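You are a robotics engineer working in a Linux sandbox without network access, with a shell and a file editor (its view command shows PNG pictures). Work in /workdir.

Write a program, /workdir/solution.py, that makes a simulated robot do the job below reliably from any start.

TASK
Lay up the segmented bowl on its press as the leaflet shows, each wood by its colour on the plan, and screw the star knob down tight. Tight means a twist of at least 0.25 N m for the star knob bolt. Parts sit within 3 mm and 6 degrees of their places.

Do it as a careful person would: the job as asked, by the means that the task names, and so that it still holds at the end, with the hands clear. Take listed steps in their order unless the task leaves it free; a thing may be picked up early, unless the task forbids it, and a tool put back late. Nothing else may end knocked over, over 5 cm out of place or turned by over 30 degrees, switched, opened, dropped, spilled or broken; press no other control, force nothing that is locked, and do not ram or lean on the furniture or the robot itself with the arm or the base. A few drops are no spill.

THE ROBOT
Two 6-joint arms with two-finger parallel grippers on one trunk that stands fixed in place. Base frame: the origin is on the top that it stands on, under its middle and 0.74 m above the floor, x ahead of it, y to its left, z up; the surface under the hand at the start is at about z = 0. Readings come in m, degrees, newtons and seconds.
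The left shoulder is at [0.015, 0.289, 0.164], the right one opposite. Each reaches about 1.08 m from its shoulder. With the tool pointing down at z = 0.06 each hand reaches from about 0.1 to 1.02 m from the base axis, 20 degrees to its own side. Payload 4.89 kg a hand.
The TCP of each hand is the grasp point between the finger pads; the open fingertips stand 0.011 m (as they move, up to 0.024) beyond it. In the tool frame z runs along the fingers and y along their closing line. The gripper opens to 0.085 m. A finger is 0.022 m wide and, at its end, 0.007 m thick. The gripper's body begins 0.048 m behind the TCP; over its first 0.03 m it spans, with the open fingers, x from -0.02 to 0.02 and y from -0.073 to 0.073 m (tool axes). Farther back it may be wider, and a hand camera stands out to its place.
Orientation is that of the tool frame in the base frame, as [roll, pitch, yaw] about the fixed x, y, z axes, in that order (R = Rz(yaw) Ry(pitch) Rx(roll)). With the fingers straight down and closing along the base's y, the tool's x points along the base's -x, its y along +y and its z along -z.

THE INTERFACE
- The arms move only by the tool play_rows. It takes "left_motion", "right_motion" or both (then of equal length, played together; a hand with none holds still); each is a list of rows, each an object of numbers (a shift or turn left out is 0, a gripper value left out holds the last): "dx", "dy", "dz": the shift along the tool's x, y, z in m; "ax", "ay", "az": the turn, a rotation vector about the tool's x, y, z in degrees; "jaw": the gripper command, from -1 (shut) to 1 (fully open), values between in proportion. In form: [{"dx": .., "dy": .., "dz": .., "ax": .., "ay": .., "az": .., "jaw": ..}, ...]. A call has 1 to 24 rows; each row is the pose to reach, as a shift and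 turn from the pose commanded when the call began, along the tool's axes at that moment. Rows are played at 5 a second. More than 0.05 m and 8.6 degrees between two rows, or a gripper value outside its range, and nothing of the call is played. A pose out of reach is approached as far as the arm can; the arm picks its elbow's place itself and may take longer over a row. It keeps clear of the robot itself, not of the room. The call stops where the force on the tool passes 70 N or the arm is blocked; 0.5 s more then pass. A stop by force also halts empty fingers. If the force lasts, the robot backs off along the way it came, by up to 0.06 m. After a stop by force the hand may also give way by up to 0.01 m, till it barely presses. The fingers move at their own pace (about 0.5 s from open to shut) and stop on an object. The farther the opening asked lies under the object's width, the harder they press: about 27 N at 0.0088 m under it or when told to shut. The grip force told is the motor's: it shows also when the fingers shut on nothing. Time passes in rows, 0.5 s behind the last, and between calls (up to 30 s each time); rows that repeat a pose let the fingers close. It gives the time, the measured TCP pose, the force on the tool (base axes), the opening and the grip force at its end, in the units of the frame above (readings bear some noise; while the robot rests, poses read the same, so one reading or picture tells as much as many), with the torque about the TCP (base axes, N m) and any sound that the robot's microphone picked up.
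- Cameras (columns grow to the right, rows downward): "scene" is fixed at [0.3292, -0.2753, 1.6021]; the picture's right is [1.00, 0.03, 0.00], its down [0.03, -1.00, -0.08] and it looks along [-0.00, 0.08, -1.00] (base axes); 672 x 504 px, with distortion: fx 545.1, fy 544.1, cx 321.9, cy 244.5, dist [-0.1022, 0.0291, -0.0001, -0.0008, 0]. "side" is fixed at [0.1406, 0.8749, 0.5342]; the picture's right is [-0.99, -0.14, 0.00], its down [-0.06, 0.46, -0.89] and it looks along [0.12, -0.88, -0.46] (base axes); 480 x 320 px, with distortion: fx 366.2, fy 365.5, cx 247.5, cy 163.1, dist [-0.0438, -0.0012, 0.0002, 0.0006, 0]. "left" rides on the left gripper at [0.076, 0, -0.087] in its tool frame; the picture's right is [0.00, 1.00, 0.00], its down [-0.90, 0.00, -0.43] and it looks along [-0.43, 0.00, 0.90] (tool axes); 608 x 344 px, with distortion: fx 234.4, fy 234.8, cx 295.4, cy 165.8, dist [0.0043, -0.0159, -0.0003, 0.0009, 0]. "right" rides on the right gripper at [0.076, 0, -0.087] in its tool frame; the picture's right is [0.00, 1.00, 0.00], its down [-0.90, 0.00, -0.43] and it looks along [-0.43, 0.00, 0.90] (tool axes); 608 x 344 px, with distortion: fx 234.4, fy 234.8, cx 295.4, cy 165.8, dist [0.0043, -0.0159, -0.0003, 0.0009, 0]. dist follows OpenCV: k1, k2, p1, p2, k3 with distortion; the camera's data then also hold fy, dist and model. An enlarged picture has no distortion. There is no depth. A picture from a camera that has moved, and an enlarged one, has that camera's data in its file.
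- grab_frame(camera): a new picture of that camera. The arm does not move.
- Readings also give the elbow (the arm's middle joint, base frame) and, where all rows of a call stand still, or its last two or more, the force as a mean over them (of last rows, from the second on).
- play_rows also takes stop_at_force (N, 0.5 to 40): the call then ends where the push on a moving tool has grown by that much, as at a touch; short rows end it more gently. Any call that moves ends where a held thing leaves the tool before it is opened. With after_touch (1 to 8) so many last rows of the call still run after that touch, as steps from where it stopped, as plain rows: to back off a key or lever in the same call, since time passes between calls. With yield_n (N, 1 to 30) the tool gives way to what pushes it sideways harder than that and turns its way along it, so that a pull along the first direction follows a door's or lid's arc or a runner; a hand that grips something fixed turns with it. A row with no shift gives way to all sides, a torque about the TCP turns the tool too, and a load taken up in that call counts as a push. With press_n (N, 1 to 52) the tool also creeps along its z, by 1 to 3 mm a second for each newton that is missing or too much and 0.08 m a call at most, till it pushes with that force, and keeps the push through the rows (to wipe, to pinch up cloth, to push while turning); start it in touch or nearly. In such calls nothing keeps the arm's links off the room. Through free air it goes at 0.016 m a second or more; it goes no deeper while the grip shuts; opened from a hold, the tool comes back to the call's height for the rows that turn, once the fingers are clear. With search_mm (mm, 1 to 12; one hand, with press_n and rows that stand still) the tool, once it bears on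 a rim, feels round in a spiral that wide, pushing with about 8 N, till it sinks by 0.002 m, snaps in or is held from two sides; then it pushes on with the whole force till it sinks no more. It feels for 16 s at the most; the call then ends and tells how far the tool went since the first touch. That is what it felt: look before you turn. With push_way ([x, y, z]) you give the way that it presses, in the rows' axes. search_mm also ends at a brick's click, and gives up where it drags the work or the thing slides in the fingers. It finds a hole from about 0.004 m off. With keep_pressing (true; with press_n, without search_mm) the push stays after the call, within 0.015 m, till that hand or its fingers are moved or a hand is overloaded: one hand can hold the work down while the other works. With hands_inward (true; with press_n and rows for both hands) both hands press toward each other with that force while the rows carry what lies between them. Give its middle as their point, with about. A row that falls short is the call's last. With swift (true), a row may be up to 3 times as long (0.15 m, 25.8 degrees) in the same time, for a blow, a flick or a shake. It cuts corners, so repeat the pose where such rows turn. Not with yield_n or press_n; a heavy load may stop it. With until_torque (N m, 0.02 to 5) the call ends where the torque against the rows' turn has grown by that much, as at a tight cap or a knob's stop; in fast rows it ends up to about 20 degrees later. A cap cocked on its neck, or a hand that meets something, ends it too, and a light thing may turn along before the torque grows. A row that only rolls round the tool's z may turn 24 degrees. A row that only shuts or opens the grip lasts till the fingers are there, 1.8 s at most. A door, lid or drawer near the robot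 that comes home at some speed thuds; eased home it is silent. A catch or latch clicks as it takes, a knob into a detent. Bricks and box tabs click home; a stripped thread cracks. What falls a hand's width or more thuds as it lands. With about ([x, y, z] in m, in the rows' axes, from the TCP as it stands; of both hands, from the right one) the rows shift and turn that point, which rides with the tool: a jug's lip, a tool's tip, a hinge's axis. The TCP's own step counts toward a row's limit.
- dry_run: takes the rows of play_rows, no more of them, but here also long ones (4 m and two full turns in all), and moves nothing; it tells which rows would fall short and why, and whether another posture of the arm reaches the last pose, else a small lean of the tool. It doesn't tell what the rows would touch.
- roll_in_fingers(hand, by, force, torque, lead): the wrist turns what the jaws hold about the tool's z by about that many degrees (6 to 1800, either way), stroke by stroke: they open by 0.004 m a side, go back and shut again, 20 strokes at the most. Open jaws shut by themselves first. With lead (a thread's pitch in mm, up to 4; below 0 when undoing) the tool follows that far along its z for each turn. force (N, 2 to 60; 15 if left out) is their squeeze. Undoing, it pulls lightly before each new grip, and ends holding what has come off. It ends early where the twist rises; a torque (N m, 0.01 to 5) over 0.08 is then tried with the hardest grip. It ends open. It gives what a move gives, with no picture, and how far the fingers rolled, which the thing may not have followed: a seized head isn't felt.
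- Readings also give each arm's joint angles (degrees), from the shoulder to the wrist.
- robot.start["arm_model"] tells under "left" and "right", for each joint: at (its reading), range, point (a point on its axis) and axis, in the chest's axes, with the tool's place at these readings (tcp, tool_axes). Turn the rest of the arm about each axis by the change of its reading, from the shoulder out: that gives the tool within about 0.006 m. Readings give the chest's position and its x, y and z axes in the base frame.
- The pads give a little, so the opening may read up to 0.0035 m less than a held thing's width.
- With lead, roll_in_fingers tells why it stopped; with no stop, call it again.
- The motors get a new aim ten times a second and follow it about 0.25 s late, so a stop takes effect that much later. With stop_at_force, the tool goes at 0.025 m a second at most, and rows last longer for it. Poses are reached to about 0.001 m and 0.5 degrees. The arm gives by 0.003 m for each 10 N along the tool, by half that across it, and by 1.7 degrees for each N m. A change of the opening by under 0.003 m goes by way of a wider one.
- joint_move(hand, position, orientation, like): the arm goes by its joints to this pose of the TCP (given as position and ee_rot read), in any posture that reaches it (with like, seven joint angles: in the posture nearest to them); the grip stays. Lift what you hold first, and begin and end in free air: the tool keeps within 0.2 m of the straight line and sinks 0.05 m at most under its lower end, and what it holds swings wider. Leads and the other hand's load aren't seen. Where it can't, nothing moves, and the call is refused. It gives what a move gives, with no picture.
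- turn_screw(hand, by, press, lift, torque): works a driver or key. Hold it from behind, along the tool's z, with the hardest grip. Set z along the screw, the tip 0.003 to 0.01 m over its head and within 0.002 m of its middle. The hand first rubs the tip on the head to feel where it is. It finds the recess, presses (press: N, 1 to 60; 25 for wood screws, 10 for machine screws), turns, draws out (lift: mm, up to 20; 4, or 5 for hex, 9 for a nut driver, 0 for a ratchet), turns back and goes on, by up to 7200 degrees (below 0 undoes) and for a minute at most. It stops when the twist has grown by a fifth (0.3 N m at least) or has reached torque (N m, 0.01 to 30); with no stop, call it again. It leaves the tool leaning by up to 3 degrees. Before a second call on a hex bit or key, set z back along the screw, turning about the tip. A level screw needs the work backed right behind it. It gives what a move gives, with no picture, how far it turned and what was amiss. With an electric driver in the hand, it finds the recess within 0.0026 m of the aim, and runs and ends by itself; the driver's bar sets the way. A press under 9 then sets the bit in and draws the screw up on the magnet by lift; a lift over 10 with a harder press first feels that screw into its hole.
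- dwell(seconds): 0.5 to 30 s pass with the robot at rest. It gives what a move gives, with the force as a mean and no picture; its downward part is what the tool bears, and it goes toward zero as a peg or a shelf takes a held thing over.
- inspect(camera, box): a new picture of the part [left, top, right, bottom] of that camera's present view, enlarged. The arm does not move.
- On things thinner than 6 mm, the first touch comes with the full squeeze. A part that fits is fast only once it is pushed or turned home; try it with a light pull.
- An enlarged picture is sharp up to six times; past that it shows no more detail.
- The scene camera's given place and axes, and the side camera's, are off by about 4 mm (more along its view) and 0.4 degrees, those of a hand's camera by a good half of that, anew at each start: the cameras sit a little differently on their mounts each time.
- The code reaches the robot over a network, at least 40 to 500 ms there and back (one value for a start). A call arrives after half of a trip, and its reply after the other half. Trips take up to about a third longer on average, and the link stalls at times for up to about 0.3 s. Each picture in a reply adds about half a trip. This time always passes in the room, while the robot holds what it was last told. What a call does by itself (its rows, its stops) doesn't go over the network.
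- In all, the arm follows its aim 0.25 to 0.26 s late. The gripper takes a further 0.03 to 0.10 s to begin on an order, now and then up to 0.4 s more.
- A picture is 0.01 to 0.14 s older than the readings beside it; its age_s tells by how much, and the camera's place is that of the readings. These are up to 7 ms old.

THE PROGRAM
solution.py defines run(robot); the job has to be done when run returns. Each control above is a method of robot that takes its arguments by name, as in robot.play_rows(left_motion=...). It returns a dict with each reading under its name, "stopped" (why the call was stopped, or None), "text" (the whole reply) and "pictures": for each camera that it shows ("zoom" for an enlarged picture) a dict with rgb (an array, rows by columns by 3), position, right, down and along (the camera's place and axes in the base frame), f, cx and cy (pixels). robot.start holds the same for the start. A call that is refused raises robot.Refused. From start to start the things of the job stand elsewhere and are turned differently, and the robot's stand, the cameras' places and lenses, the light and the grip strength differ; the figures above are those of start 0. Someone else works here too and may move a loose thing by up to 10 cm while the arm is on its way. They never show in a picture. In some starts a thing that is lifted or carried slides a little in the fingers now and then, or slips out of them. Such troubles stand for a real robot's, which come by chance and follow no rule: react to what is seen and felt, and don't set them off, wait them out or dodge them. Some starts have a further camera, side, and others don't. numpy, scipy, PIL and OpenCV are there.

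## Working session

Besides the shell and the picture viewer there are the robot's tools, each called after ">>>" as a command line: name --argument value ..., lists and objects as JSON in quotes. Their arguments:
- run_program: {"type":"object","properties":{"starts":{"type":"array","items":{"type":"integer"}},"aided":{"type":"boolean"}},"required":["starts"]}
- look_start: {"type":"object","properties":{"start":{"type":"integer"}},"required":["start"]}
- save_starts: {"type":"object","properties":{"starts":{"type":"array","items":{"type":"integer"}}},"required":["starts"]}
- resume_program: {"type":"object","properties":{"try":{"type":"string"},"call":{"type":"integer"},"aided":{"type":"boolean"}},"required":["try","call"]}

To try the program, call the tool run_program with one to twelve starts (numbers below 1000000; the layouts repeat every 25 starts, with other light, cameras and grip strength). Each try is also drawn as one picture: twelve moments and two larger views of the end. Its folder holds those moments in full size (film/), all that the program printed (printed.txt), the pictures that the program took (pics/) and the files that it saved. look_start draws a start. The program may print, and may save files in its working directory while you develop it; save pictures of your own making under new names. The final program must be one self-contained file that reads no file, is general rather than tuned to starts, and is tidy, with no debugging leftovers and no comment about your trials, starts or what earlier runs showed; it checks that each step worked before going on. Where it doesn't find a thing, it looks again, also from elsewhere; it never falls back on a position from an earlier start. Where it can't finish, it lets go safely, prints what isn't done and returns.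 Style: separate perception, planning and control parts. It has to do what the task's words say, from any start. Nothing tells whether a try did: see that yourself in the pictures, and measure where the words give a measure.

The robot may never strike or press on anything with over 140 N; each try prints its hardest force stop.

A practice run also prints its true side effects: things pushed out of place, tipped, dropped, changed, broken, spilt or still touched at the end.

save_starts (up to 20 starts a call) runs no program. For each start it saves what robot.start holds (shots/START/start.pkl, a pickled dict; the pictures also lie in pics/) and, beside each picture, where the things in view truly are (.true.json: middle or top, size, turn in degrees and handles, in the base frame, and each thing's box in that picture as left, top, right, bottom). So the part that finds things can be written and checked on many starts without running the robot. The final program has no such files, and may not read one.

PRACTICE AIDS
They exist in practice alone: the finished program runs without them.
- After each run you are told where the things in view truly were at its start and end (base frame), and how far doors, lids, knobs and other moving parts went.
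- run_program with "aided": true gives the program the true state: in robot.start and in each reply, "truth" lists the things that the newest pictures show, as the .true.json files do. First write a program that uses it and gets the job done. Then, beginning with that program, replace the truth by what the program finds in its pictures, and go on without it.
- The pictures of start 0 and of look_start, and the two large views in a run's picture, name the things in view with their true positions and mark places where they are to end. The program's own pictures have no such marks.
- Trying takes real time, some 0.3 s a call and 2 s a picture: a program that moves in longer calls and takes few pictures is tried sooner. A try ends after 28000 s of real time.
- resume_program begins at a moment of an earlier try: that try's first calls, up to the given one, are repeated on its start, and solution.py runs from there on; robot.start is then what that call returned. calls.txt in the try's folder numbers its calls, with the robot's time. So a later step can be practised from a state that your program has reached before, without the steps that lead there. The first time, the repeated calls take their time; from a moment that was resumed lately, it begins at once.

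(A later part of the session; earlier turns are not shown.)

```bash
cd /workdir; cat src/10_models.py src/24_world.py
```

```text
# ======================================================================================
# Models: the parts, the fixtures and the hand
# ======================================================================================

PLAN_HEIGHT, DISC_HEIGHT, PRESS_RADIUS = 18.0, 32.0, 126.0
INNER_FIELDS, OUTER_FIELDS, HALF_FIELD = (77.0, 99.0), (102.0, 119.5), 20.16
SEGMENT_HEIGHT, DOWEL_HEIGHT, DOWEL_RADIUS = 22.0, 9.0, 3.0
SHORT_RADIUS, LONG_RADIUS = 58.0, 70.0
RING_HEIGHT, RING_BORE, RING_RADIUS, RING_HOLES = 12.0, 63.5, 93.0, 78.0
SPIGOT_HEIGHT, PLATE_TOP, RECESS_FLOOR, BOSS_TOP = 6.5, 15.5, 32.5, 36.5
WASHER_HEIGHT = 12.7
SHAFT_LENGTH, COLLAR_HEIGHT, KNOB_TOP, KNOB_RADIUS = 104.0, 8.0, 26.0, 26.3
THREAD_PITCH, THREAD_TRAVEL = 1.5, 8.0
FULL_OPENING = 85.0


def circle(centre, radius, count, start=0.0, end=360.0):
    """Points of a level circle, each with its tangent."""
    angles = start + (np.arange(count) + 0.5) / count * (end - start)
    return np.c_[np.asarray(centre, float) + radius * heading(angles), heading(angles + 90)]


def line(start, end, spacing=3.0):
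    """Points of a straight edge, each with its tangent."""
    start, end = np.asarray(start, float), np.asarray(end, float)
    count = max(2, round(length(end - start) / spacing))
    points = spaced(start, end, count + 2)[1:-1]
    return np.c_[points, np.tile(unit(end - start), (count, 1))]


def fingertip(opening):
    """How far the fingertips stand beyond the TCP."""
    return np.interp(opening, [0, 28, 45, 60, 85], [24.0, 23.7, 21.9, 19.0, 10.6])


def hand_balls(opening):
    """The gripper with its camera as rows of (x, y, z, radius) in the tool frame; fingers first."""
    tip, half = fingertip(opening), opening / 2
    finger = [(x, half + 3.5, tip - 3.5, 3.5) for x in (-7.5, 0, 7.5)]
    finger += [(x, half + 6.5, tip - back, 6.5) for x in (-5, 5) for back in (11, 20, 29)]
    finger += [(x, half + 13, tip - 40, 10) for x in (-5, 5)] + [(x, half + 22, tip - 52, 11) for x in (-9, 9)]
    finger += [(x, half / 2 + 37, tip / 2 - 70, 13) for x in (-6, 6)] + [(0, half / 4 + 42, -80, 19)]
    finger += [(x, 12 + (half + 2) * share, (tip + 22) * share - 62, 8) for x in (-12, 0, 12) for share in (0.2, 0.55)]
    body = [(0, 0, -100, 40), (0, 0, -130, 40), (83, 0, -97, 23), (55, 0, -112, 20), (-47, 0, -98, 17)]
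    return np.array([(x, side * y, z, radius) for side in (-1, 1) for x, y, z, radius in finger] + body)


@dataclass(eq=False)
class Grip:
    """A way to hold a part. An exact grip lines the part up well enough to fit it."""
    tool: np.ndarray
    width: float
    cost: float
    exact: bool


def grips_round(axes, width, depths, cost=0.0, exact=lambda angle: False, angles=range(0, 360, 15)):
    """Grips that close along the y axis of axes and come from all round it, at angle 0 from +z."""
    return [Grip(axes @ turn("y", angle) @ DOWN @ turn("z", flip) @ shift(z=depth - fingertip(width)),
                 width, cost + 0.3 * rank, exact(angle))
            for angle in angles for flip in (0, 180) for rank, depth in enumerate(depths)]


@dataclass(eq=False)
class Shape:
    """What is known of a kind of thing, in its own frame.

    edges holds points with tangents; rods holds (x, y, bottom, top, radius) of upright round
    pieces, whose outline depends on the view. rests are poses in which it lies on the table, the
    most useful first; in that one it looks the same again after a turn by period. A reversible thing is
    the same upside down. Its heart is the middle of its bulk. least_support is the share of its
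    edges that a picture has to bear out.
    """
    name: str
    colour: str
    solids: list
    edges: np.ndarray = field(default_factory=lambda: np.zeros((0, 6)))
    rods: list = field(default_factory=list)
    grips: list = field(default_factory=list)
    rests: list = field(default_factory=lambda: [np.eye(4)])
    period: float = 360.0
    reversible: bool = False
    heart: tuple = None
    least_support: float = 0.68

    def __post_init__(self):
        self.corners = np.vstack([solid.corners for solid in self.solids])
        self.centre = (self.corners.min(0) + self.corners.max(0)) / 2
        self.heart = self.centre if self.heart is None else np.asarray(self.heart, float)
        self.reach = length(self.corners - self.centre).max()
        axes = [spaced((x, y, bottom), (x, y, top), 12) for x, y, bottom, top, _ in self.rods]
        self.skin = np.vstack([self.corners, self.edges[::2, :3], *axes])

    def distance(self, points):
        return np.min([solid.distance(points) for solid in self.solids], 0)

    @cached_property
    def surface(self):
        """Points spread evenly over it, and their normals."""
        points = np.random.default_rng(0).uniform(self.corners.min(0) - 1, self.corners.max(0) + 1, (40000, 3))
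        points = points[np.abs(self.distance(points)) < 0.6][:260]
        slopes = [self.distance(points + step) - self.distance(points - step) for step in 0.1 * np.eye(3)]
        return points, unit(np.transpose(slopes))


@dataclass(eq=False)
class Thing:
    shape: Shape
    pose: np.ndarray

    @property
    def centre(self):
        return carry(self.pose, self.shape.centre)

    @property
    def corners(self):
        return carry(self.pose, self.shape.corners)

    def distance(self, points):
        return self.shape.distance(carry(inverse(self.pose), points))

    @property
    def at_ease(self):
        """Whether it lies on the table in its usual way."""
        rest = self.shape.rests[0]
        return abs(lean(self.pose) - lean(rest)) < 6 and abs(self.pose[2, 3] - rest[2, 3]) < 5

    def offset_from(self, seat):
        """How far it is from a seat, and by what angle; the bolt may still stand on its thread."""
        x, y, z = self.pose[:3, 3] - seat[:3, 3]
        angle = lean(self.pose) if self.shape in TURNED_PARTS else apart(self.pose, seat)[1]
        return math.hypot(x, y, max(0.0, z - THREAD_TRAVEL) if self.shape is BOLT else z), angle

    def sits_at(self, seat):
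        distance, angle = self.offset_from(seat)
        return distance < 2.8 and angle < 4

    def tidied(self):
        """The same thing, described with its z axis upward and its y axis level where its symmetry allows."""
        pose = self.pose
        if self.shape.reversible and lean(pose) > 90:
            pose = pose @ shift(z=2 * self.shape.centre[2]) @ turn("y", 180)
        if self.shape in TURNED_PARTS and lean(pose) > 3:
            pose = pose @ turn("z", bearing(-pose[2, :2]))
        return Thing(self.shape, pose)


def resting(solids, downward):
    """The pose in which solids lie on the table with a direction of their own pointing down."""
    pose = frame((0, 0, 0), facing(-np.asarray(downward, float)).T)
    return shift(z=-min(carry(pose, solid.corners)[:, 2].min() for solid in solids)) @ pose


def pinches(grip, solid):
    """Whether the hand of a grip, shut or open, would come against a solid."""
    balls = np.vstack([hand_balls(grip.width + more) for more in (0, 6, 12)])
    return np.min(solid.distance(carry(grip.tool, balls[:, :3])) - balls[:, 3]) < 2


def segment_shape(name, colour, outer, inner, width, hole, dowels):
    top, half = SEGMENT_HEIGHT, width / 2
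    outline = [(-inner / 2, -half), (inner / 2, -half), (outer / 2, half), (-outer / 2, half)]
    solids = [Solid(0, top, outline=outline)]
    solids += [Solid(top, top + DOWEL_HEIGHT, DOWEL_RADIUS, pose=shift(x, y)) for x, y in dowels]
    edges = []
    for first, second in zip(outline, outline[1:] + outline[:1]):
        edges += [line((*first, z), (*second, z)) for z in (0, top)] + [line((*first, 0), (*first, top))]
    edges += [circle((side * hole[0], hole[1], z), hole[2], 14) for side in (-1, 1) for z in (0, top)]
    edges += [circle((x, y, top + DOWEL_HEIGHT - 1), DOWEL_RADIUS - 0.3, 12) for x, y in dowels]
    rods = [(x, y, top + 1, top + DOWEL_HEIGHT - 2, DOWEL_RADIUS) for x, y in dowels]
    grips = grips_round(shift(z=top / 2), width, (6, 2, -2), exact=lambda angle: angle == 0)
    # The ends are only held at their outer edges; on their slopes the pads would slide off.
    grips += grips_round(flat(0, half - 5, top / 2, 90), outer, (6, 2), cost=2.0, angles=range(-60, 241, 15))
    by_faces = grips_round(shift(0, -6, top / 2) @ turn("x", 90), top, (8, 4, 0), 1.0,
                           angles=(-64, -49, -30, 0, 30, 49, 64))
    grips += [grip for grip in by_faces if not any(pinches(grip, dowel) for dowel in solids[1:])]
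    ends = [(side * width, (inner - outer) / 2, 0) for side in (-1, 1)]
    on_dowels = [(0, -DOWEL_HEIGHT, y + half - 2) for _, y in dowels[:1]]
    rests = [np.eye(4)] + [resting(solids, way) for way in (*ends, (0, -1, 0), (0, 1, 0), *on_dowels)]
    return Shape(name, colour, solids, np.vstack(edges), rods, grips, rests, reversible=not dowels)


def round_grips(width, tip_height, radius=0.0, angles=(0,), cost=0.0):
    """Grips from above on a round part, through its middle or on its band at a radius."""
    return [grip for yaw in range(0, 360 if radius else 180, 15)
            for grip in grips_round(turn("z", yaw) @ shift(0, radius, tip_height), width, (0,), cost,
                                    lambda angle: True, angles)]


def ring_shape():
    holes = RING_HOLES * heading(np.arange(0, 360, 90)) + RING_HEIGHT * UP
    solids = [Solid(0, RING_HEIGHT - 1, RING_RADIUS, RING_BORE), Solid(0, RING_HEIGHT, RING_RADIUS - 1, RING_BORE + 1)]
    edges = [circle((0, 0, RING_HEIGHT), RING_BORE + 1, 60), circle((0, 0, RING_HEIGHT - 1), RING_RADIUS, 90)]
    edges += [circle(hole, 3.55, 20) for hole in holes]
    grips = round_grips(RING_RADIUS - RING_BORE, 2.5, (RING_RADIUS + RING_BORE) / 2)
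    return Shape("rim ring", "brown", solids, np.vstack(edges), grips=grips, period=90, reversible=True,
                 least_support=0.58)


def plate_shape():
    solids = [Solid(SPIGOT_HEIGHT, PLATE_TOP - 1, 84.2), Solid(0, PLATE_TOP, 62, 6), Solid(0, BOSS_TOP - 1, 25, 17),
              Solid(0, BOSS_TOP, 24, 18), Solid(0, RECESS_FLOOR, 25, 7.3)]
    edges = [circle((0, 0, PLATE_TOP - 1), 84.2, 90), circle((0, 0, BOSS_TOP - 1), 25, 40),
             circle((0, 0, BOSS_TOP), 17.8, 40), circle((0, 0, RECESS_FLOOR - 1.5), 5.73, 20)]
    grips = round_grips(50, PLATE_TOP + 3) + round_grips(50, PLATE_TOP + 5, angles=(-15, 15), cost=1.0)
    grips += round_grips(50, PLATE_TOP + 7.5, angles=(-30, 30), cost=2.0)
    return Shape("pressure plate", "tan", solids, np.vstack(edges), grips=grips, period=0, least_support=0.6)


def washer_shape():
    solids = [Solid(1, WASHER_HEIGHT - 1, 16, 6.3), Solid(0, WASHER_HEIGHT, 15, 7.3)]
    edges = [circle((0, 0, z), radius, count)
             for face, bevel in ((0, 1), (WASHER_HEIGHT, WASHER_HEIGHT - 1))
             for z, radius, count in ((face, 15, 48), (bevel, 16, 48), (face, 7.3, 24), (bevel, 6.3, 24))]
    above_boss = BOSS_TOP - RECESS_FLOOR + 1
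    grips = round_grips(32, above_boss) + round_grips(32, above_boss + 2.8, angles=(-15, 15), cost=2.5)
    for yaw in range(0, 180, 30):
        grips += grips_round(flat(0, 0, WASHER_HEIGHT / 2, yaw), 32, (2, -2), 2.0, angles=(-45, -30, -15, 15, 30, 45))
    return Shape("washer", "grey", solids, np.vstack(edges), [(0, 0, 1, WASHER_HEIGHT - 1, 16)], grips, period=0,
                 reversible=True)


def bolt_shape():
    solids = [Solid(-SHAFT_LENGTH, 0, 4.6), Solid(0, COLLAR_HEIGHT, 11.5), Solid(COLLAR_HEIGHT, KNOB_TOP, 21.5),
              Solid(COLLAR_HEIGHT + 3, KNOB_TOP - 3, KNOB_RADIUS - 1)]
    edges = [circle((0, 0, -SHAFT_LENGTH), 4, 16), circle((0, 0, 0), 11.5, 24)]
    edges += [circle((0, 0, z), 21.5, 36) for z in (COLLAR_HEIGHT, KNOB_TOP)]
    rods = [(0, 0, -SHAFT_LENGTH + 2, -2, 4.6), (0, 0, 1, COLLAR_HEIGHT - 1, 11.5)]
    grips = grips_round(shift(z=(COLLAR_HEIGHT + KNOB_TOP) / 2), 2 * KNOB_RADIUS, (12, 7))
    grips = [grip for grip in grips if not pinches(grip, solids[0])]
    for grip in grips:
        shaft = -grip.tool[2, :3]
        grip.exact = shaft[0] > 0.2 and shaft[2] > 0.2
        grip.cost += 5 * max(0.0, shaft[0] - 0.72)
    for below in (18, 35, 52, 70):
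        grips += grips_round(shift(z=-below), 9.5, (6, 3), 1.5 + below / 30,
                             angles=(*range(60, 121, 15), *range(240, 301, 15)))
    grips = [Grip(turn("z", roll) @ grip.tool, grip.width, grip.cost + 0.02 * abs(roll), grip.exact)
             for grip in grips for roll in (0, -20, 20, -35, 35)]
    lying = shift(z=21.8) @ turn("y", 80.5)
    return Shape("star knob bolt", "grey", solids, np.vstack(edges), rods, grips, [lying], heart=(0, 0, 15),
                 least_support=0.54)


def leaflet_shape():
    """A sloping sheet on a stand; its frame lies in the middle of its lower edge."""
    slope = turn("y", 29)
    return Shape("leaflet", "mixed", [box((0, 6), (-212, 212), (0, 306), slope), box((60, 190), (-212, 212), (0, 100))],
                 heart=(60, 0, 105))


SHORT_DOWELS = [(-12.68, 5.75), (12.68, 5.75)]
SHORT_CREAM = segment_shape("short cream segment", "cream", 58.85, 35.5, 28, (8.45, -4.67, 3.35), SHORT_DOWELS)
SHORT_BROWN = segment_shape("short brown segment", "brown", 58.85, 35.5, 28, (8.45, -4.67, 3.35), SHORT_DOWELS)
LONG_RED = segment_shape("long red segment", "red", 69.3, 44.5, 30, (12.68, -6.25, 3.5), [(0, 8)])
LONG_CREAM = segment_shape("long cream segment", "cream", 69.3, 44.5, 30, (12.68, -6.25, 3.5), [])
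SEGMENTS = (SHORT_CREAM, SHORT_BROWN, LONG_RED, LONG_CREAM)
RING, PLATE, WASHER, BOLT, LEAFLET = ring_shape(), plate_shape(), washer_shape(), bolt_shape(), leaflet_shape()
TURNED_PARTS = (PLATE, WASHER, BOLT)
PRESS = Shape("press", "mixed", [Solid(0, PLAN_HEIGHT, PRESS_RADIUS, 5), Solid(PLAN_HEIGHT, DISC_HEIGHT, 68, 5),
                               Solid(DISC_HEIGHT, DISC_HEIGHT + DOWEL_HEIGHT, 57, 51)], period=0)
DISC = Shape("base disc", "orange", PRESS.solids[1:2])
HOLDER = Shape("bolt holder", "tan", [Solid(0, 40, 38), Solid(40, 70, 32), Solid(70, 90, 24), Solid(90, 111, 18)],
               period=0)
MAST = Shape("mast", "grey", [Solid(0, 32, 52), Solid(0, 120, 28), box((-130, 74), (-27, 27), (82, 113)),
                               Solid(0, 650, 22, pose=shift(z=110) @ turn("y", -14)),
                               box((-260, -70), (-100, 100), (700, 900))])
ARM_BASE = Shape("arm base", "grey", [Solid(0, 100, 75), Solid(100, 230, 60)])
# The press stands in the middle of the bench, and the room is given in a level frame at the press.
BENCH = np.array([(-430.0, -645.0), (450.0, 645.0)])
ROOM = Shape("wall and next benches", "grey", [
    box((455, 600), (-1600, 1600), (0, 1500)),
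    *(box(x_range, sorted((side * near, side * 1600)), (0, height)) for side in (-1, 1)
      for x_range, near, height in (((-450, 460), 830, 130), ((150, 460), 700, 310)))])

CAMERA_MOUNT = frame((75.8, 0.1, -87.0), (turn("y", -25.5) @ turn("z", 90))[:3, :3])


COUNTS = {SHORT_CREAM: 4, SHORT_BROWN: 4, LONG_RED: 4, LONG_CREAM: 4, RING: 1, PLATE: 1, WASHER: 1, BOLT: 1}
SEARCH_ORDER = ((PLATE,), (RING,), (HOLDER,), (SHORT_BROWN,), (LONG_RED,), (SHORT_CREAM, LONG_CREAM),
                (BOLT,), (WASHER,))
UNSEEN = Shape("what may stand on the table", "mixed", [
    box((290, 850), (-700, 700), (0, 115)), box((-100, 850), (-700, 700), (0, 40)),
    box((0, 6), (-300, 300), (0, 306), shift(590, 150) @ turn("y", 29))])
WITHIN_REACH = np.array([(-40.0, -720.0), (770.0, 560.0)])


class World:
    """What is known to stand where."""

    def __init__(self, shoulders):
        self.robot = [Thing(MAST, np.eye(4))] + [Thing(ARM_BASE, shift(x, y)) for x, y, _ in shoulders]
        self.fixtures = [Thing(UNSEEN, np.eye(4))]
        self.loose, self.seated = [], []
        self.room = Thing(ROOM, shift(350))
        self.plan = None

    @property
    def bench(self):
        """The two far corners of the table's top."""
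        return BENCH + self.room.pose[:2, 3]

    def things(self, without=None):
        everything = [self.room, *self.robot, *self.fixtures, *self.loose, *self.seated]
        return [thing for thing in everything if thing is not without]

    def near(self, thing, distance=60.0):
        return [other for other in self.things(thing) if other.distance(thing.centre) < distance + thing.shape.reach]

    def count(self, shape):
        return sum(thing.shape is shape for thing in self.seated)

    def on_press(self, shape):
        return next(thing for thing in self.seated if thing.shape is shape)

    def unseated(self):
        """The kinds of parts that have yet to go onto the press, in the leaflet's order."""
        return [shape for shape, count in COUNTS.items() if self.count(shape) < count]

    def lacking(self, shape):
        """How many things of a kind are not known."""
        return COUNTS.get(shape, 1) - sum(thing.shape is shape for thing in self.loose + self.seated)

    def missing(self):
        return [shape for shape in COUNTS if self.lacking(shape) > 0]

    def over_press(self, place):
        return length(place[:2] - self.plan.pose[:2, 3]) < PRESS_RADIUS

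    def over_bowl(self, thing):
        """Whether a thing is where a knock or a fall of it may shift the seated parts."""
        return length(thing.corners[:, :2] - self.plan.pose[:2, 3]).min() < RING_RADIUS + 15

    def astray(self):
        """The parts that have come to lie on the press out of their places."""
        return [thing for thing in self.loose if thing.shape in COUNTS and self.over_press(thing.centre)]

    def covered(self, thing):
        """Whether a seated part is held down by another."""
        skin = carry(thing.pose, thing.shape.skin)
        return any(other.pose[2, 3] > thing.pose[2, 3] + 3 and other.distance(skin).min() < 8 for other in self.seated)

    def stack_top(self):
        """The height of the press with what is seated on it."""
        return max(thing.corners[:, 2].max() for thing in self.fixtures[:1] + self.seated)

    def level_at(self, place):
        """The height of the table, the press or its load at a place."""
        column = spaced((*place[:2], 0), (*place[:2], 130), 66)
        solid = np.min([thing.distance(column) for thing in self.fixtures[:1] + self.seated], 0) < 0.5
        return column[np.flatnonzero(solid).max(initial=0), 2]

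    def levels_near(self, place):
        """The heights at which a part near a place may rest."""
        return sorted({self.level_at(place + offset) for offset in 14 * heading(np.arange(0, 360, 90))})

    def resting_place(self, place):
        """Where the middle of a part would be that had come down at a place."""
        return np.array([*place[:2], max(self.levels_near(place)) + 14])

    def backdrop(self, picture, without=None):
        """For each pixel of a picture, the colour that what is known would give it."""
        places = picture.on_level(picture.pixels, 0.0)
        ahead = (places - picture.eye) @ picture.pose[:3, 2] > 0
        table = ahead & np.all((places[..., :2] > self.bench[0] + 12) & (places[..., :2] < self.bench[1] - 12), -1)
        labels = np.where(table, colour_index("table"), colour_index("mixed"))
        press, *leaflet = self.fixtures
        labels[silhouette(picture, press)] = colour_index("tan")
        for colour, covered in self.plan.coloured(picture):
            labels[covered & ahead] = colour_index(colour)
        for thing in [Thing(DISC, press.pose), *self.seated, *sorted(self.loose, key=lambda other: other.centre[2])]:
            if thing is not without:
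                labels[silhouette(picture, thing)] = colour_index(thing.shape.colour)
        for thing in leaflet + self.robot:
            labels[grown(silhouette(picture, thing), 4)] = colour_index("mixed")
        return labels

    def table_tint(self, views):
        """How the camera that took some views sees the bare table."""
        return np.median(np.vstack([
            picture.tints[(self.backdrop(picture) == colour_index("table")) & ~robot_silhouette(picture, balls)]
            for picture, balls in views]), 0)

    def odd_places(self, view):
        """Places at which a view shows the colour of a missing part; what it sees at a flat angle does not count."""
        picture, backdrop = view[0], self.backdrop(view[0])
        pixels = [pixel for shape in self.missing() for pixel in likely_places(view, shape, backdrop, 4)]
        rough = [self.resting_place(picture.on_level(pixel, 25.0)) for pixel in pixels]
        places = [self.resting_place(picture.on_level(pixel, place[2])) for pixel, place in zip(pixels, rough)]
        return [place for place in places if unit(picture.eye - place)[2] > 0.55
                and all(thing.distance(place) > 6 for thing in self.fixtures[1:] + self.robot)]

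    def find_fixtures(self, view, balls):
        """Finds the press with its plan, and the leaflet."""
        finder = Finder(view, balls, self.robot, 18, WITHIN_REACH)
        press, leaflet = finder.find([PRESS], least_score=0.6), finder.find([LEAFLET], least_score=0.12)
        if not press:
            raise Trouble("the press is not in sight")
        self.plan = fit_plan(Plan.read(view, press[0]), [(view, balls)], press, np.zeros(6), (6, 3, 2))[0]
        self.fixtures = [Thing(PRESS, self.plan.pose), *leaflet]
        self.room = Thing(ROOM, shift(*self.plan.pose[:2, 3]))

    def find_loose(self, view, balls, doubt):
        """Replaces what is known of the things at ease by what a top view of the whole table shows."""
        finder = Finder(view, balls, self.robot, doubt, self.bench)
        self.loose = [thing for thing in self.loose if not thing.at_ease]
        for thing in self.fixtures + self.seated + self.loose:
            finder.account_for(thing)
        for shapes in SEARCH_ORDER:
            wanted = [shape for shape in shapes if self.lacking(shape) > 0]
            for thing in finder.find(wanted, sum(map(self.lacking, wanted))) if wanted else ():
                if self.lacking(thing.shape) > 0:
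                    self.loose.append(by_its_holes(view, thing) if thing.shape is RING else
                                      self.propped(thing) if thing.shape is BOLT else thing)

    def propped(self, bolt):
        """A lying bolt, with its tip raised onto what is under it."""
        underside = spaced((4.6, 0, -SHAFT_LENGTH), (4.6, 0, -30), 30)
        for angle in np.arange(0, 15, 0.5):
            pose = bolt.pose @ shift(21, 0, 11) @ turn("y", angle) @ shift(-21, 0, -11)
            if self.fixtures[0].distance(carry(pose, underside)).min() > -0.5:
                return Thing(BOLT, pose)
        return bolt

    def forget_near(self, place):
        """Forgets the loose parts at a place, so that they are looked for afresh."""
        self.loose = [thing for thing in self.loose
                      if thing.shape not in COUNTS or length(thing.centre[:2] - place[:2]) > 25]

    def seats(self, shape):
        """The poses in which a kind of part may go onto the press now."""
        if shape in TURNED_PARTS:
            below, height = {PLATE: (RING, RING_HEIGHT - SPIGOT_HEIGHT), WASHER: (PLATE, RECESS_FLOOR),
                             BOLT: (WASHER, WASHER_HEIGHT)}[shape]
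            x, y, z = (self.plan.seats(RING)[0] if below is RING else self.on_press(below).pose)[:3, 3]
            return [flat(x, y, z + height, yaw) for yaw in range(0, 360, 30)]
        return [seat for seat in self.plan.seats(shape)
                if all(length(seat[:3, 3] - thing.pose[:3, 3]) > 10 for thing in self.seated)]

    def note_seated(self, thing):
        self.loose.remove(thing)
        self.seated.append(thing)

    def note_loose(self, thing):
        self.seated.remove(thing)
        self.loose.append(thing)

    def note_found(self, thing):
        self.loose.append(thing)
        if thing.shape is self.unseated()[0] and any(map(thing.sits_at, self.seats(thing.shape))):
            self.note_seated(thing)
```

```bash
cd /workdir; cat src/32_transfer.py src/40_control.py
```

```text
HOVER, LEAST_ROOM, EASY = 70.0, 1.0, 10.0


@dataclass(eq=False)
class Transfer:
    """A thing, the grip and arm that take it, the gap beside each open finger, and where it goes."""
    side: str
    thing: Thing
    grip: Grip
    gap: float
    cost: float
    target: np.ndarray = None

    @property
    def opening(self):
        return min(FULL_OPENING, self.grip.width + 2 * self.gap)


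def waiting_height(shape):
    """How far above its seat a part waits before it goes down."""
    return SHAFT_LENGTH + 20 if shape is BOLT else 45.0


def tightness(room):
    return 8 / (np.maximum(room, 0) + 0.5)


def by_cost(option):
    return option.cost


class Planner:
    """Chooses arms, grips and places. The arm that does not work is taken to be parked."""

    def __init__(self, world, chains):
        self.world, self.chains = world, chains
        self.failed = []

    def space(self, side, opening, without=None, held=None, other_arm=None):
        """The room of an arm; held is the pose in the tool frame of the thing left out."""
        if other_arm is None:
            other_chain = next(chain for name, chain in self.chains.items() if name != side)
            other_arm = arm_balls(other_chain, PARKED, FULL_OPENING)
        load = np.zeros((0, 3)) if held is None else carry(held, without.shape.skin)
        return Space(self.chains[side], self.world.things(without), other_arm, opening, load)

    def way_in(self, side, tools, opening, without):
        """The least room for the open hand on its way along the tool to each pose."""
        space, room = self.space(side, opening, without), np.full(len(tools), 40.0)
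        for back in (0, 12, 28, 48, HOVER):
            alive = room > 0
            room[alive] = np.minimum(room[alive], space.room_along(tools[alive] @ shift(z=-back)))
        return room

    def holds(self, side, thing, grips):
        """The grips with which an arm can take a thing as it lies."""
        options = []
        for width in {grip.width for grip in grips}:
            chosen = [grip for grip in grips if grip.width == width and (thing.pose @ grip.tool)[2, 2] < -0.4]
            tools = np.reshape([thing.pose @ grip.tool for grip in chosen], (-1, 4, 4))
            shut = self.space(side, width, thing).room_along(tools)
            gaps = np.array([6.0, 4.5, 3.0])
            rooms = np.array([np.minimum(shut, self.way_in(side, tools, width + 2 * gap, thing)) for gap in gaps])
            costs = tightness(rooms) + tightness(gaps)[:, None]
            for index, (grip, tool) in enumerate(zip(chosen, tools)):
                best = np.argmin(costs[:, index])
                if rooms[best, index] > LEAST_ROOM:
                    tries = sum(name == side and max(apart(tool, other)) < 12 for name, other in self.failed)
                    cost = costs[best, index] + grip.cost + 0.02 * lean(tool @ DOWN) + 6 * tries
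                    options.append(Transfer(side, thing, grip, gaps[best], cost))
        return options

    def deliveries(self, hold, targets):
        """A hold completed by each of the targets at which the arm can set the thing down."""
        side, thing, grip = hold.side, hold.thing, hold.grip
        targets = np.array([target for target in targets if (target @ grip.tool)[2, 2] < -0.15]).reshape(-1, 4, 4)
        tools, chain = targets @ grip.tool, self.chains[side]
        room = self.way_in(side, tools, grip.width + 8, thing)
        loaded = self.space(side, grip.width, thing, inverse(grip.tool))
        alive = room > LEAST_ROOM
        room[alive] = np.minimum(room[alive], loaded.room_along(shift(z=waiting_height(thing.shape)) @ tools[alive]))
        joints, start = chain.joints(tools), chain.joints(thing.pose @ grip.tool)
        slack = np.min(np.minimum(joints - JOINT_LOW, JOINT_HIGH - joints), 1)
        costs = hold.cost + tightness(room) + tightness(slack) + 0.004 * np.abs(joints - start).sum(1)
        return [Transfer(side, thing, grip, hold.gap, cost + 0.02 * lean(tool @ DOWN), target)
                for target, tool, cost, free in zip(targets, tools, costs, room) if free > LEAST_ROOM]

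    def onto_press(self, things, working):
        """The best way to take one of some things of a kind straight to a seat, or None."""
        options = []
        for side, thing in itertools.product(self.chains, things):
            holds = self.holds(side, thing, [grip for grip in thing.shape.grips if grip.exact])
            for hold in sorted(holds, key=by_cost)[:12]:
                options += self.deliveries(hold, self.world.seats(thing.shape))
        return min(options, key=lambda option: option.cost + 2.5 * (option.side != working), default=None)

    def free_places(self, thing):
        """Places on the table with room for a thing and a hand round it, the nearest first."""
        places = np.array([(x, y, 12.0) for x in range(240, 580, 30) for y in range(-510, 460, 30)])
        room = np.min([other.distance(places) for other in self.world.things(thing)], 0) - thing.shape.reach
        costs = length(places - thing.centre) + 6 * np.maximum(45 - room, 0)
        return [places[index] * (1, 1, 0) for index in np.argsort(costs) if room[index] > 8]

    def onto_rest(self, thing, holds, rest, places):
        """For holds of a thing, the best way to each pose in which it lies in a rest at one of some places."""
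        usable, best = [hold for hold in holds if (rest @ hold.grip.tool)[2, 2] < -0.4][:16], {}
        centred = shift(*-carry(rest, thing.shape.centre)[:2]) @ rest
        for rank, place in enumerate(places):
            targets = [frame(place) @ turn("z", yaw) @ centred for yaw in range(0, 360, 30)]
            for option in sorted((option for hold in usable for option in self.deliveries(hold, targets)), key=by_cost):
                best.setdefault(option.target.tobytes(), replace(option, cost=option.cost + 0.5 * rank))
        return sorted(best.values(), key=by_cost)

    def onto_table(self, thing, holds):
        """For holds of a thing, the ways to set it down on a free place, best first.

        They share the most useful rest that can be reached; failing all, the thing stays as it is turned.
        """
        places = self.free_places(thing)[:18:3]
        rests = (*thing.shape.rests, resting(thing.shape.solids, -thing.pose[2, :3]))
        return next(filter(None, (self.onto_rest(thing, holds, rest, places) for rest in rests)), [])

    def onward(self, thing, working):
        """The best next step for a thing that lies on the table: to the press, or into a more useful rest."""
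        if thing.at_ease:
            return self.onto_press([thing], working)
        better = itertools.takewhile(lambda rest: rest[2, :3] @ thing.pose[2, :3] < 0.99, thing.shape.rests)
        holds, place = self.all_holds(thing), thing.centre * (1, 1, 0)
        return next((option for rest in better for option in self.onto_rest(thing, holds, rest, [place])), None)

    def _cost_from(self, option):
        """What it would cost to go on from where an option sets a thing down."""
        thing, pose = option.thing, option.thing.pose
        thing.pose = option.target
        onward = self.onward(thing, option.side)
        thing.pose = pose
        return math.inf if onward is None else onward.cost

    def all_holds(self, thing):
        holds = [hold for side in self.chains for hold in self.holds(side, thing, thing.shape.grips)]
        return sorted(holds, key=by_cost)

    def aside(self, thing, needed):
        """The best way to move a thing to a free place: if it is needed, so that it can go on from there."""
        options, judged = self.onto_table(thing, self.all_holds(thing)), []
        for option in options[:30] if needed else ():
            judged.append(replace(option, cost=max(option.cost, self._cost_from(option))))
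            if judged[-1].cost < max(EASY, option.cost + 1):
                break
        judged = [option for option in judged if option.cost < math.inf]
        return min(judged if judged or (needed and thing.at_ease) else options, key=by_cost, default=None)

    def blockers(self, thing):
        """The parts without which a thing could be taken that now cannot."""
        loose, found = self.world.loose, []
        for other in [] if self.all_holds(thing) else self.world.near(thing, 90):
            if other in loose and other.shape in COUNTS:
                self.world.loose = [kept for kept in loose if kept is not other]
                found += [other] if self.all_holds(thing) else []
                self.world.loose = loose
        return found

    def next_transfer(self, shape, working):
        """The next step towards seating a part of a kind, and whether it ends at the seat.

        A part that lies astray on the press is first taken off it.
        """
        astray = self.world.astray()
        if astray and (clearing := self.aside(astray[0], astray[0].shape is shape)):
            return clearing, False
        things = [thing for thing in astray if thing.shape is shape]
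        things = things or [thing for thing in self.world.loose if thing.shape is shape]
        if not things:
            raise Trouble(f"no {shape.name} is in sight")
        direct = self.onto_press(things, working)
        if direct is not None and direct.cost < EASY:
            return direct, True
        detour = min(filter(None, (self.aside(thing, True) for thing in things)), key=by_cost, default=None)
        if direct is not None and (detour is None or direct.cost < detour.cost + 3):
            return direct, True
        for thing in things:
            for other in [] if detour else self.blockers(thing):
                detour = detour or self.aside(other, False)
        if detour is None:
            raise Trouble(f"there is no way to take the {shape.name}")
        return detour, False

    def round_about(self, side, place, distance, tilts, other_arm=None):
        """Free tool poses at a distance from a place, from which an arm's camera sees it."""
        tools = np.array([frame(place) @ turn("z", yaw) @ turn("y", tilt) @ DOWN @ shift(z=-distance)
                          for tilt in tilts for yaw in range(0, 360, 15)])
        return tools[self.space(side, FULL_OPENING, other_arm=other_arm).room_along(tools) > TRAVEL_MARGIN]

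    def viewpoints(self, place, distance, count):
        """An arm, and tool poses from which its camera sees a place from different sides."""
        free = {side: self.round_about(side, place, distance, (0, -15, 15)) for side in self.chains}
        side = max(free, key=lambda name: len(free[name]))
        eyes, chosen = (free[side] @ CAMERA_MOUNT)[:, :3, 3], []
        while len(chosen) < min(count, len(eyes)):
            chosen.append(np.argmax(length(eyes[:, None] - eyes[chosen]).min(1, initial=1e3)))
        return side, free[side][chosen]

    def crosswise(self, side, place, way, other_arm):
        """Tool poses, easy for a parked arm to get to, from which it sees a place nearly along a line; best first."""
        tools = np.vstack([self.round_about(side, place, distance, (-15, -30, -45), other_arm)
                           for distance in (140, 190)])
        rays = (tools @ CAMERA_MOUNT)[:, :3, 3] - place
        space = self.space(side, FULL_OPENING, other_arm=other_arm)
        for tool in tools[np.argsort(-np.abs(rays @ way) / length(rays) ** 1.5)][:30]:
            if space.route(PARKED, space.chain.joints(tool)[0], [TRAVEL_MARGIN], 40) is not None:
                yield tool


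# ======================================================================================
# Control
# ======================================================================================

ROW_STEP, ROW_SWING, ROWS_PER_CALL = 44.0, 7.8, 21


class Link:
    """The robot's controls, with its newest readings."""

    def __init__(self, robot):
        self.robot, self.reading = robot, dict(robot.start)

    def call(self, control, **arguments):
        try:
            reply = getattr(self.robot, control)(**arguments)
        except self.robot.Refused as refusal:
            raise Trouble(f"{control} was refused: {refusal}") from None
        self.reading.update(reply)
        return reply

    def lens(self, camera):
        """A camera's whole view, as it was at the start."""
        return Picture.from_reply(self.robot.start["pictures"][camera])

    def enlarge(self, camera, corners):
        reply = self.call("inspect", camera=camera, box=[int(round(value)) for value in corners])
        return Picture.from_reply(reply["pictures"]["zoom"])

    def tiles(self, camera, count):
        """A camera's whole view, in count by count enlarged pieces."""
        size = self.lens(camera).size
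        return [self.enlarge(camera, np.r_[np.maximum(size * corner / count - 6, 0),
                                           np.minimum(size * np.add(corner, 1) / count + 6, size)])
                for corner in itertools.product(range(count), repeat=2)]


class Arm:
    """One arm with its gripper and camera. Every motion starts from the measured pose."""

    def __init__(self, link, side):
        self.link, self.side = link, side
        foot = np.add(link.reading["chest position"], link.reading["arm_model"][side]["point"][0])
        self.chain = Chain(1000 * foot)
        self.lens = link.lens(side)
        self.camera_error, self.table_tint = np.eye(4), None

    def _read(self, name):
        return np.array(self.link.reading[f"{self.side}_{name}"], float)

    @property
    def pose(self):
        rotation = Rotation.from_euler("xyz", self._read("ee_rot"), degrees=True).as_matrix()
        return frame(1000 * self._read("position"), rotation)

    @property
    def joints(self):
        return np.delete(self._read("joint angles"), 2)

    @property
    def opening(self):
        return 1000 * float(self._read("finger_gap"))

    @property
    def holds_something(self):
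        return self.opening > 4 and self._read("gripper_force") > 5

    @property
    def torque(self):
        return self._read("torque")

    @property
    def balls(self):
        return arm_balls(self.chain, self.joints, self.opening)

    def _rows(self, poses, opening=None):
        back, rows = inverse(self.pose), []
        for pose in poses:
            twist = to_twist(back @ pose) * (0.001, 0.001, 0.001, 1, 1, 1)
            rows.append(dict(zip(("dx", "dy", "dz", "ax", "ay", "az"), map(float, twist))))
            if opening is not None:
                rows[-1]["jaw"] = float(np.clip(2 * opening / FULL_OPENING - 1, -1, 1))
        return {f"{self.side}_motion": rows}

    def play(self, poses, opening=None, **options):
        """Passes through poses, a row each; returns why the robot stopped early, or None."""
        for first in range(0, len(poses), ROWS_PER_CALL):
            part = poses[first:first + ROWS_PER_CALL]
            stopped = self.link.call("play_rows", **self._rows(part, opening), **options)["stopped"]
            if stopped:
                return stopped
            distance, angle = apart(self.pose, part[-1])
            if first + ROWS_PER_CALL < len(poses) and (distance > 6 or angle > 3):
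                return "the arm fell short"
        return None

    def move(self, target, step=ROW_STEP, opening=None, **options):
        """Goes straight to a pose; returns why the robot stopped early, or None."""
        return self.play(straight(self.pose, target, step, ROW_SWING), opening, **options)

    def settle(self, target, tolerance=0.5, tries=4):
        """Works off what is left of a move; the joints creep in small steps."""
        for _ in range(tries):
            distance, angle = apart(self.pose, target)
            if distance < tolerance and angle < tolerance:
                return
            self.move(target)

    def travel(self, space, goal, opening=None):
        """Goes through free air to a set of joint angles."""
        for _ in range(3):
            way = space.route(self.joints, goal)
            if way is None:
                raise Trouble(f"the {self.side} arm finds no free way")
            poses = []
            for leg in zip(way, way[1:]):
                poses += thinned(self.chain.tools(space.sweep(np.array(leg), 4.0)))
            stopped = self.play(poses, opening)
            if stopped and "fell short" not in stopped:
                raise Trouble(f"the {self.side} arm stopped on its way: {stopped}")
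            if np.abs(self.joints - goal).max() < 4:
                return
        raise Trouble(f"the {self.side} arm did not arrive")

    def set_opening(self, opening):
        self.play([self.pose] * 3, opening)

    def close_gently(self, width):
        """Shuts the fingers step by step on something fixed, so that they do not strike it."""
        rows = [{"jaw": 2 * opening / FULL_OPENING - 1} for opening in width + np.array([6, 2, -2, -6, -10, -10.0])]
        self.link.call("play_rows", **{f"{self.side}_motion": rows})

    def roll(self, degrees, step, **options):
        """Turns the hand about the tool's z; returns why the robot stopped early, or None."""
        count = math.ceil(abs(degrees) / step)
        rows = [{"az": float(degrees * (row + 1) / count)} for row in range(count)]
        return self.link.call("play_rows", **{f"{self.side}_motion": rows}, **options)["stopped"]

    def push_down(self, newtons, **options):
        way = [float(value) for value in -self.pose[2, :3]]
        return self.play([self.pose] * 5, press_n=newtons, push_way=way, **options)

    def look(self, points, border):
        """A view from the hand's camera, enlarged to the points: the picture, and the hand in it."""
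        lens = self.lens.placed(self.pose @ CAMERA_MOUNT @ self.camera_error)
        picture = self.link.enlarge(self.side, lens.frame_round(points, border))
        tool = frame(self.pose[:3, 3], (picture.pose @ inverse(CAMERA_MOUNT))[:3, :3])
        hand = hand_balls(self.opening)
        return (picture.placed(tool @ CAMERA_MOUNT @ self.camera_error, self.table_tint),
                np.c_[carry(tool, hand[:, :3]), hand[:, 3]])


def thinned(poses):
    """As few of closely spaced poses as make rows; the last comes twice, so that no corner is cut."""
    kept = [poses[0]]
    for pose, following in zip(poses[1:], poses[2:]):
        distance, angle = apart(kept[-1], following)
        if distance > ROW_STEP - 6 or angle > ROW_SWING - 0.8:
            kept.append(pose)
    moves = apart(poses[0], poses[-1]) > (0.1, 0.1) or len(kept) > 1
    return kept[1:] + [poses[-1]] * (2 if moves else 0)
```

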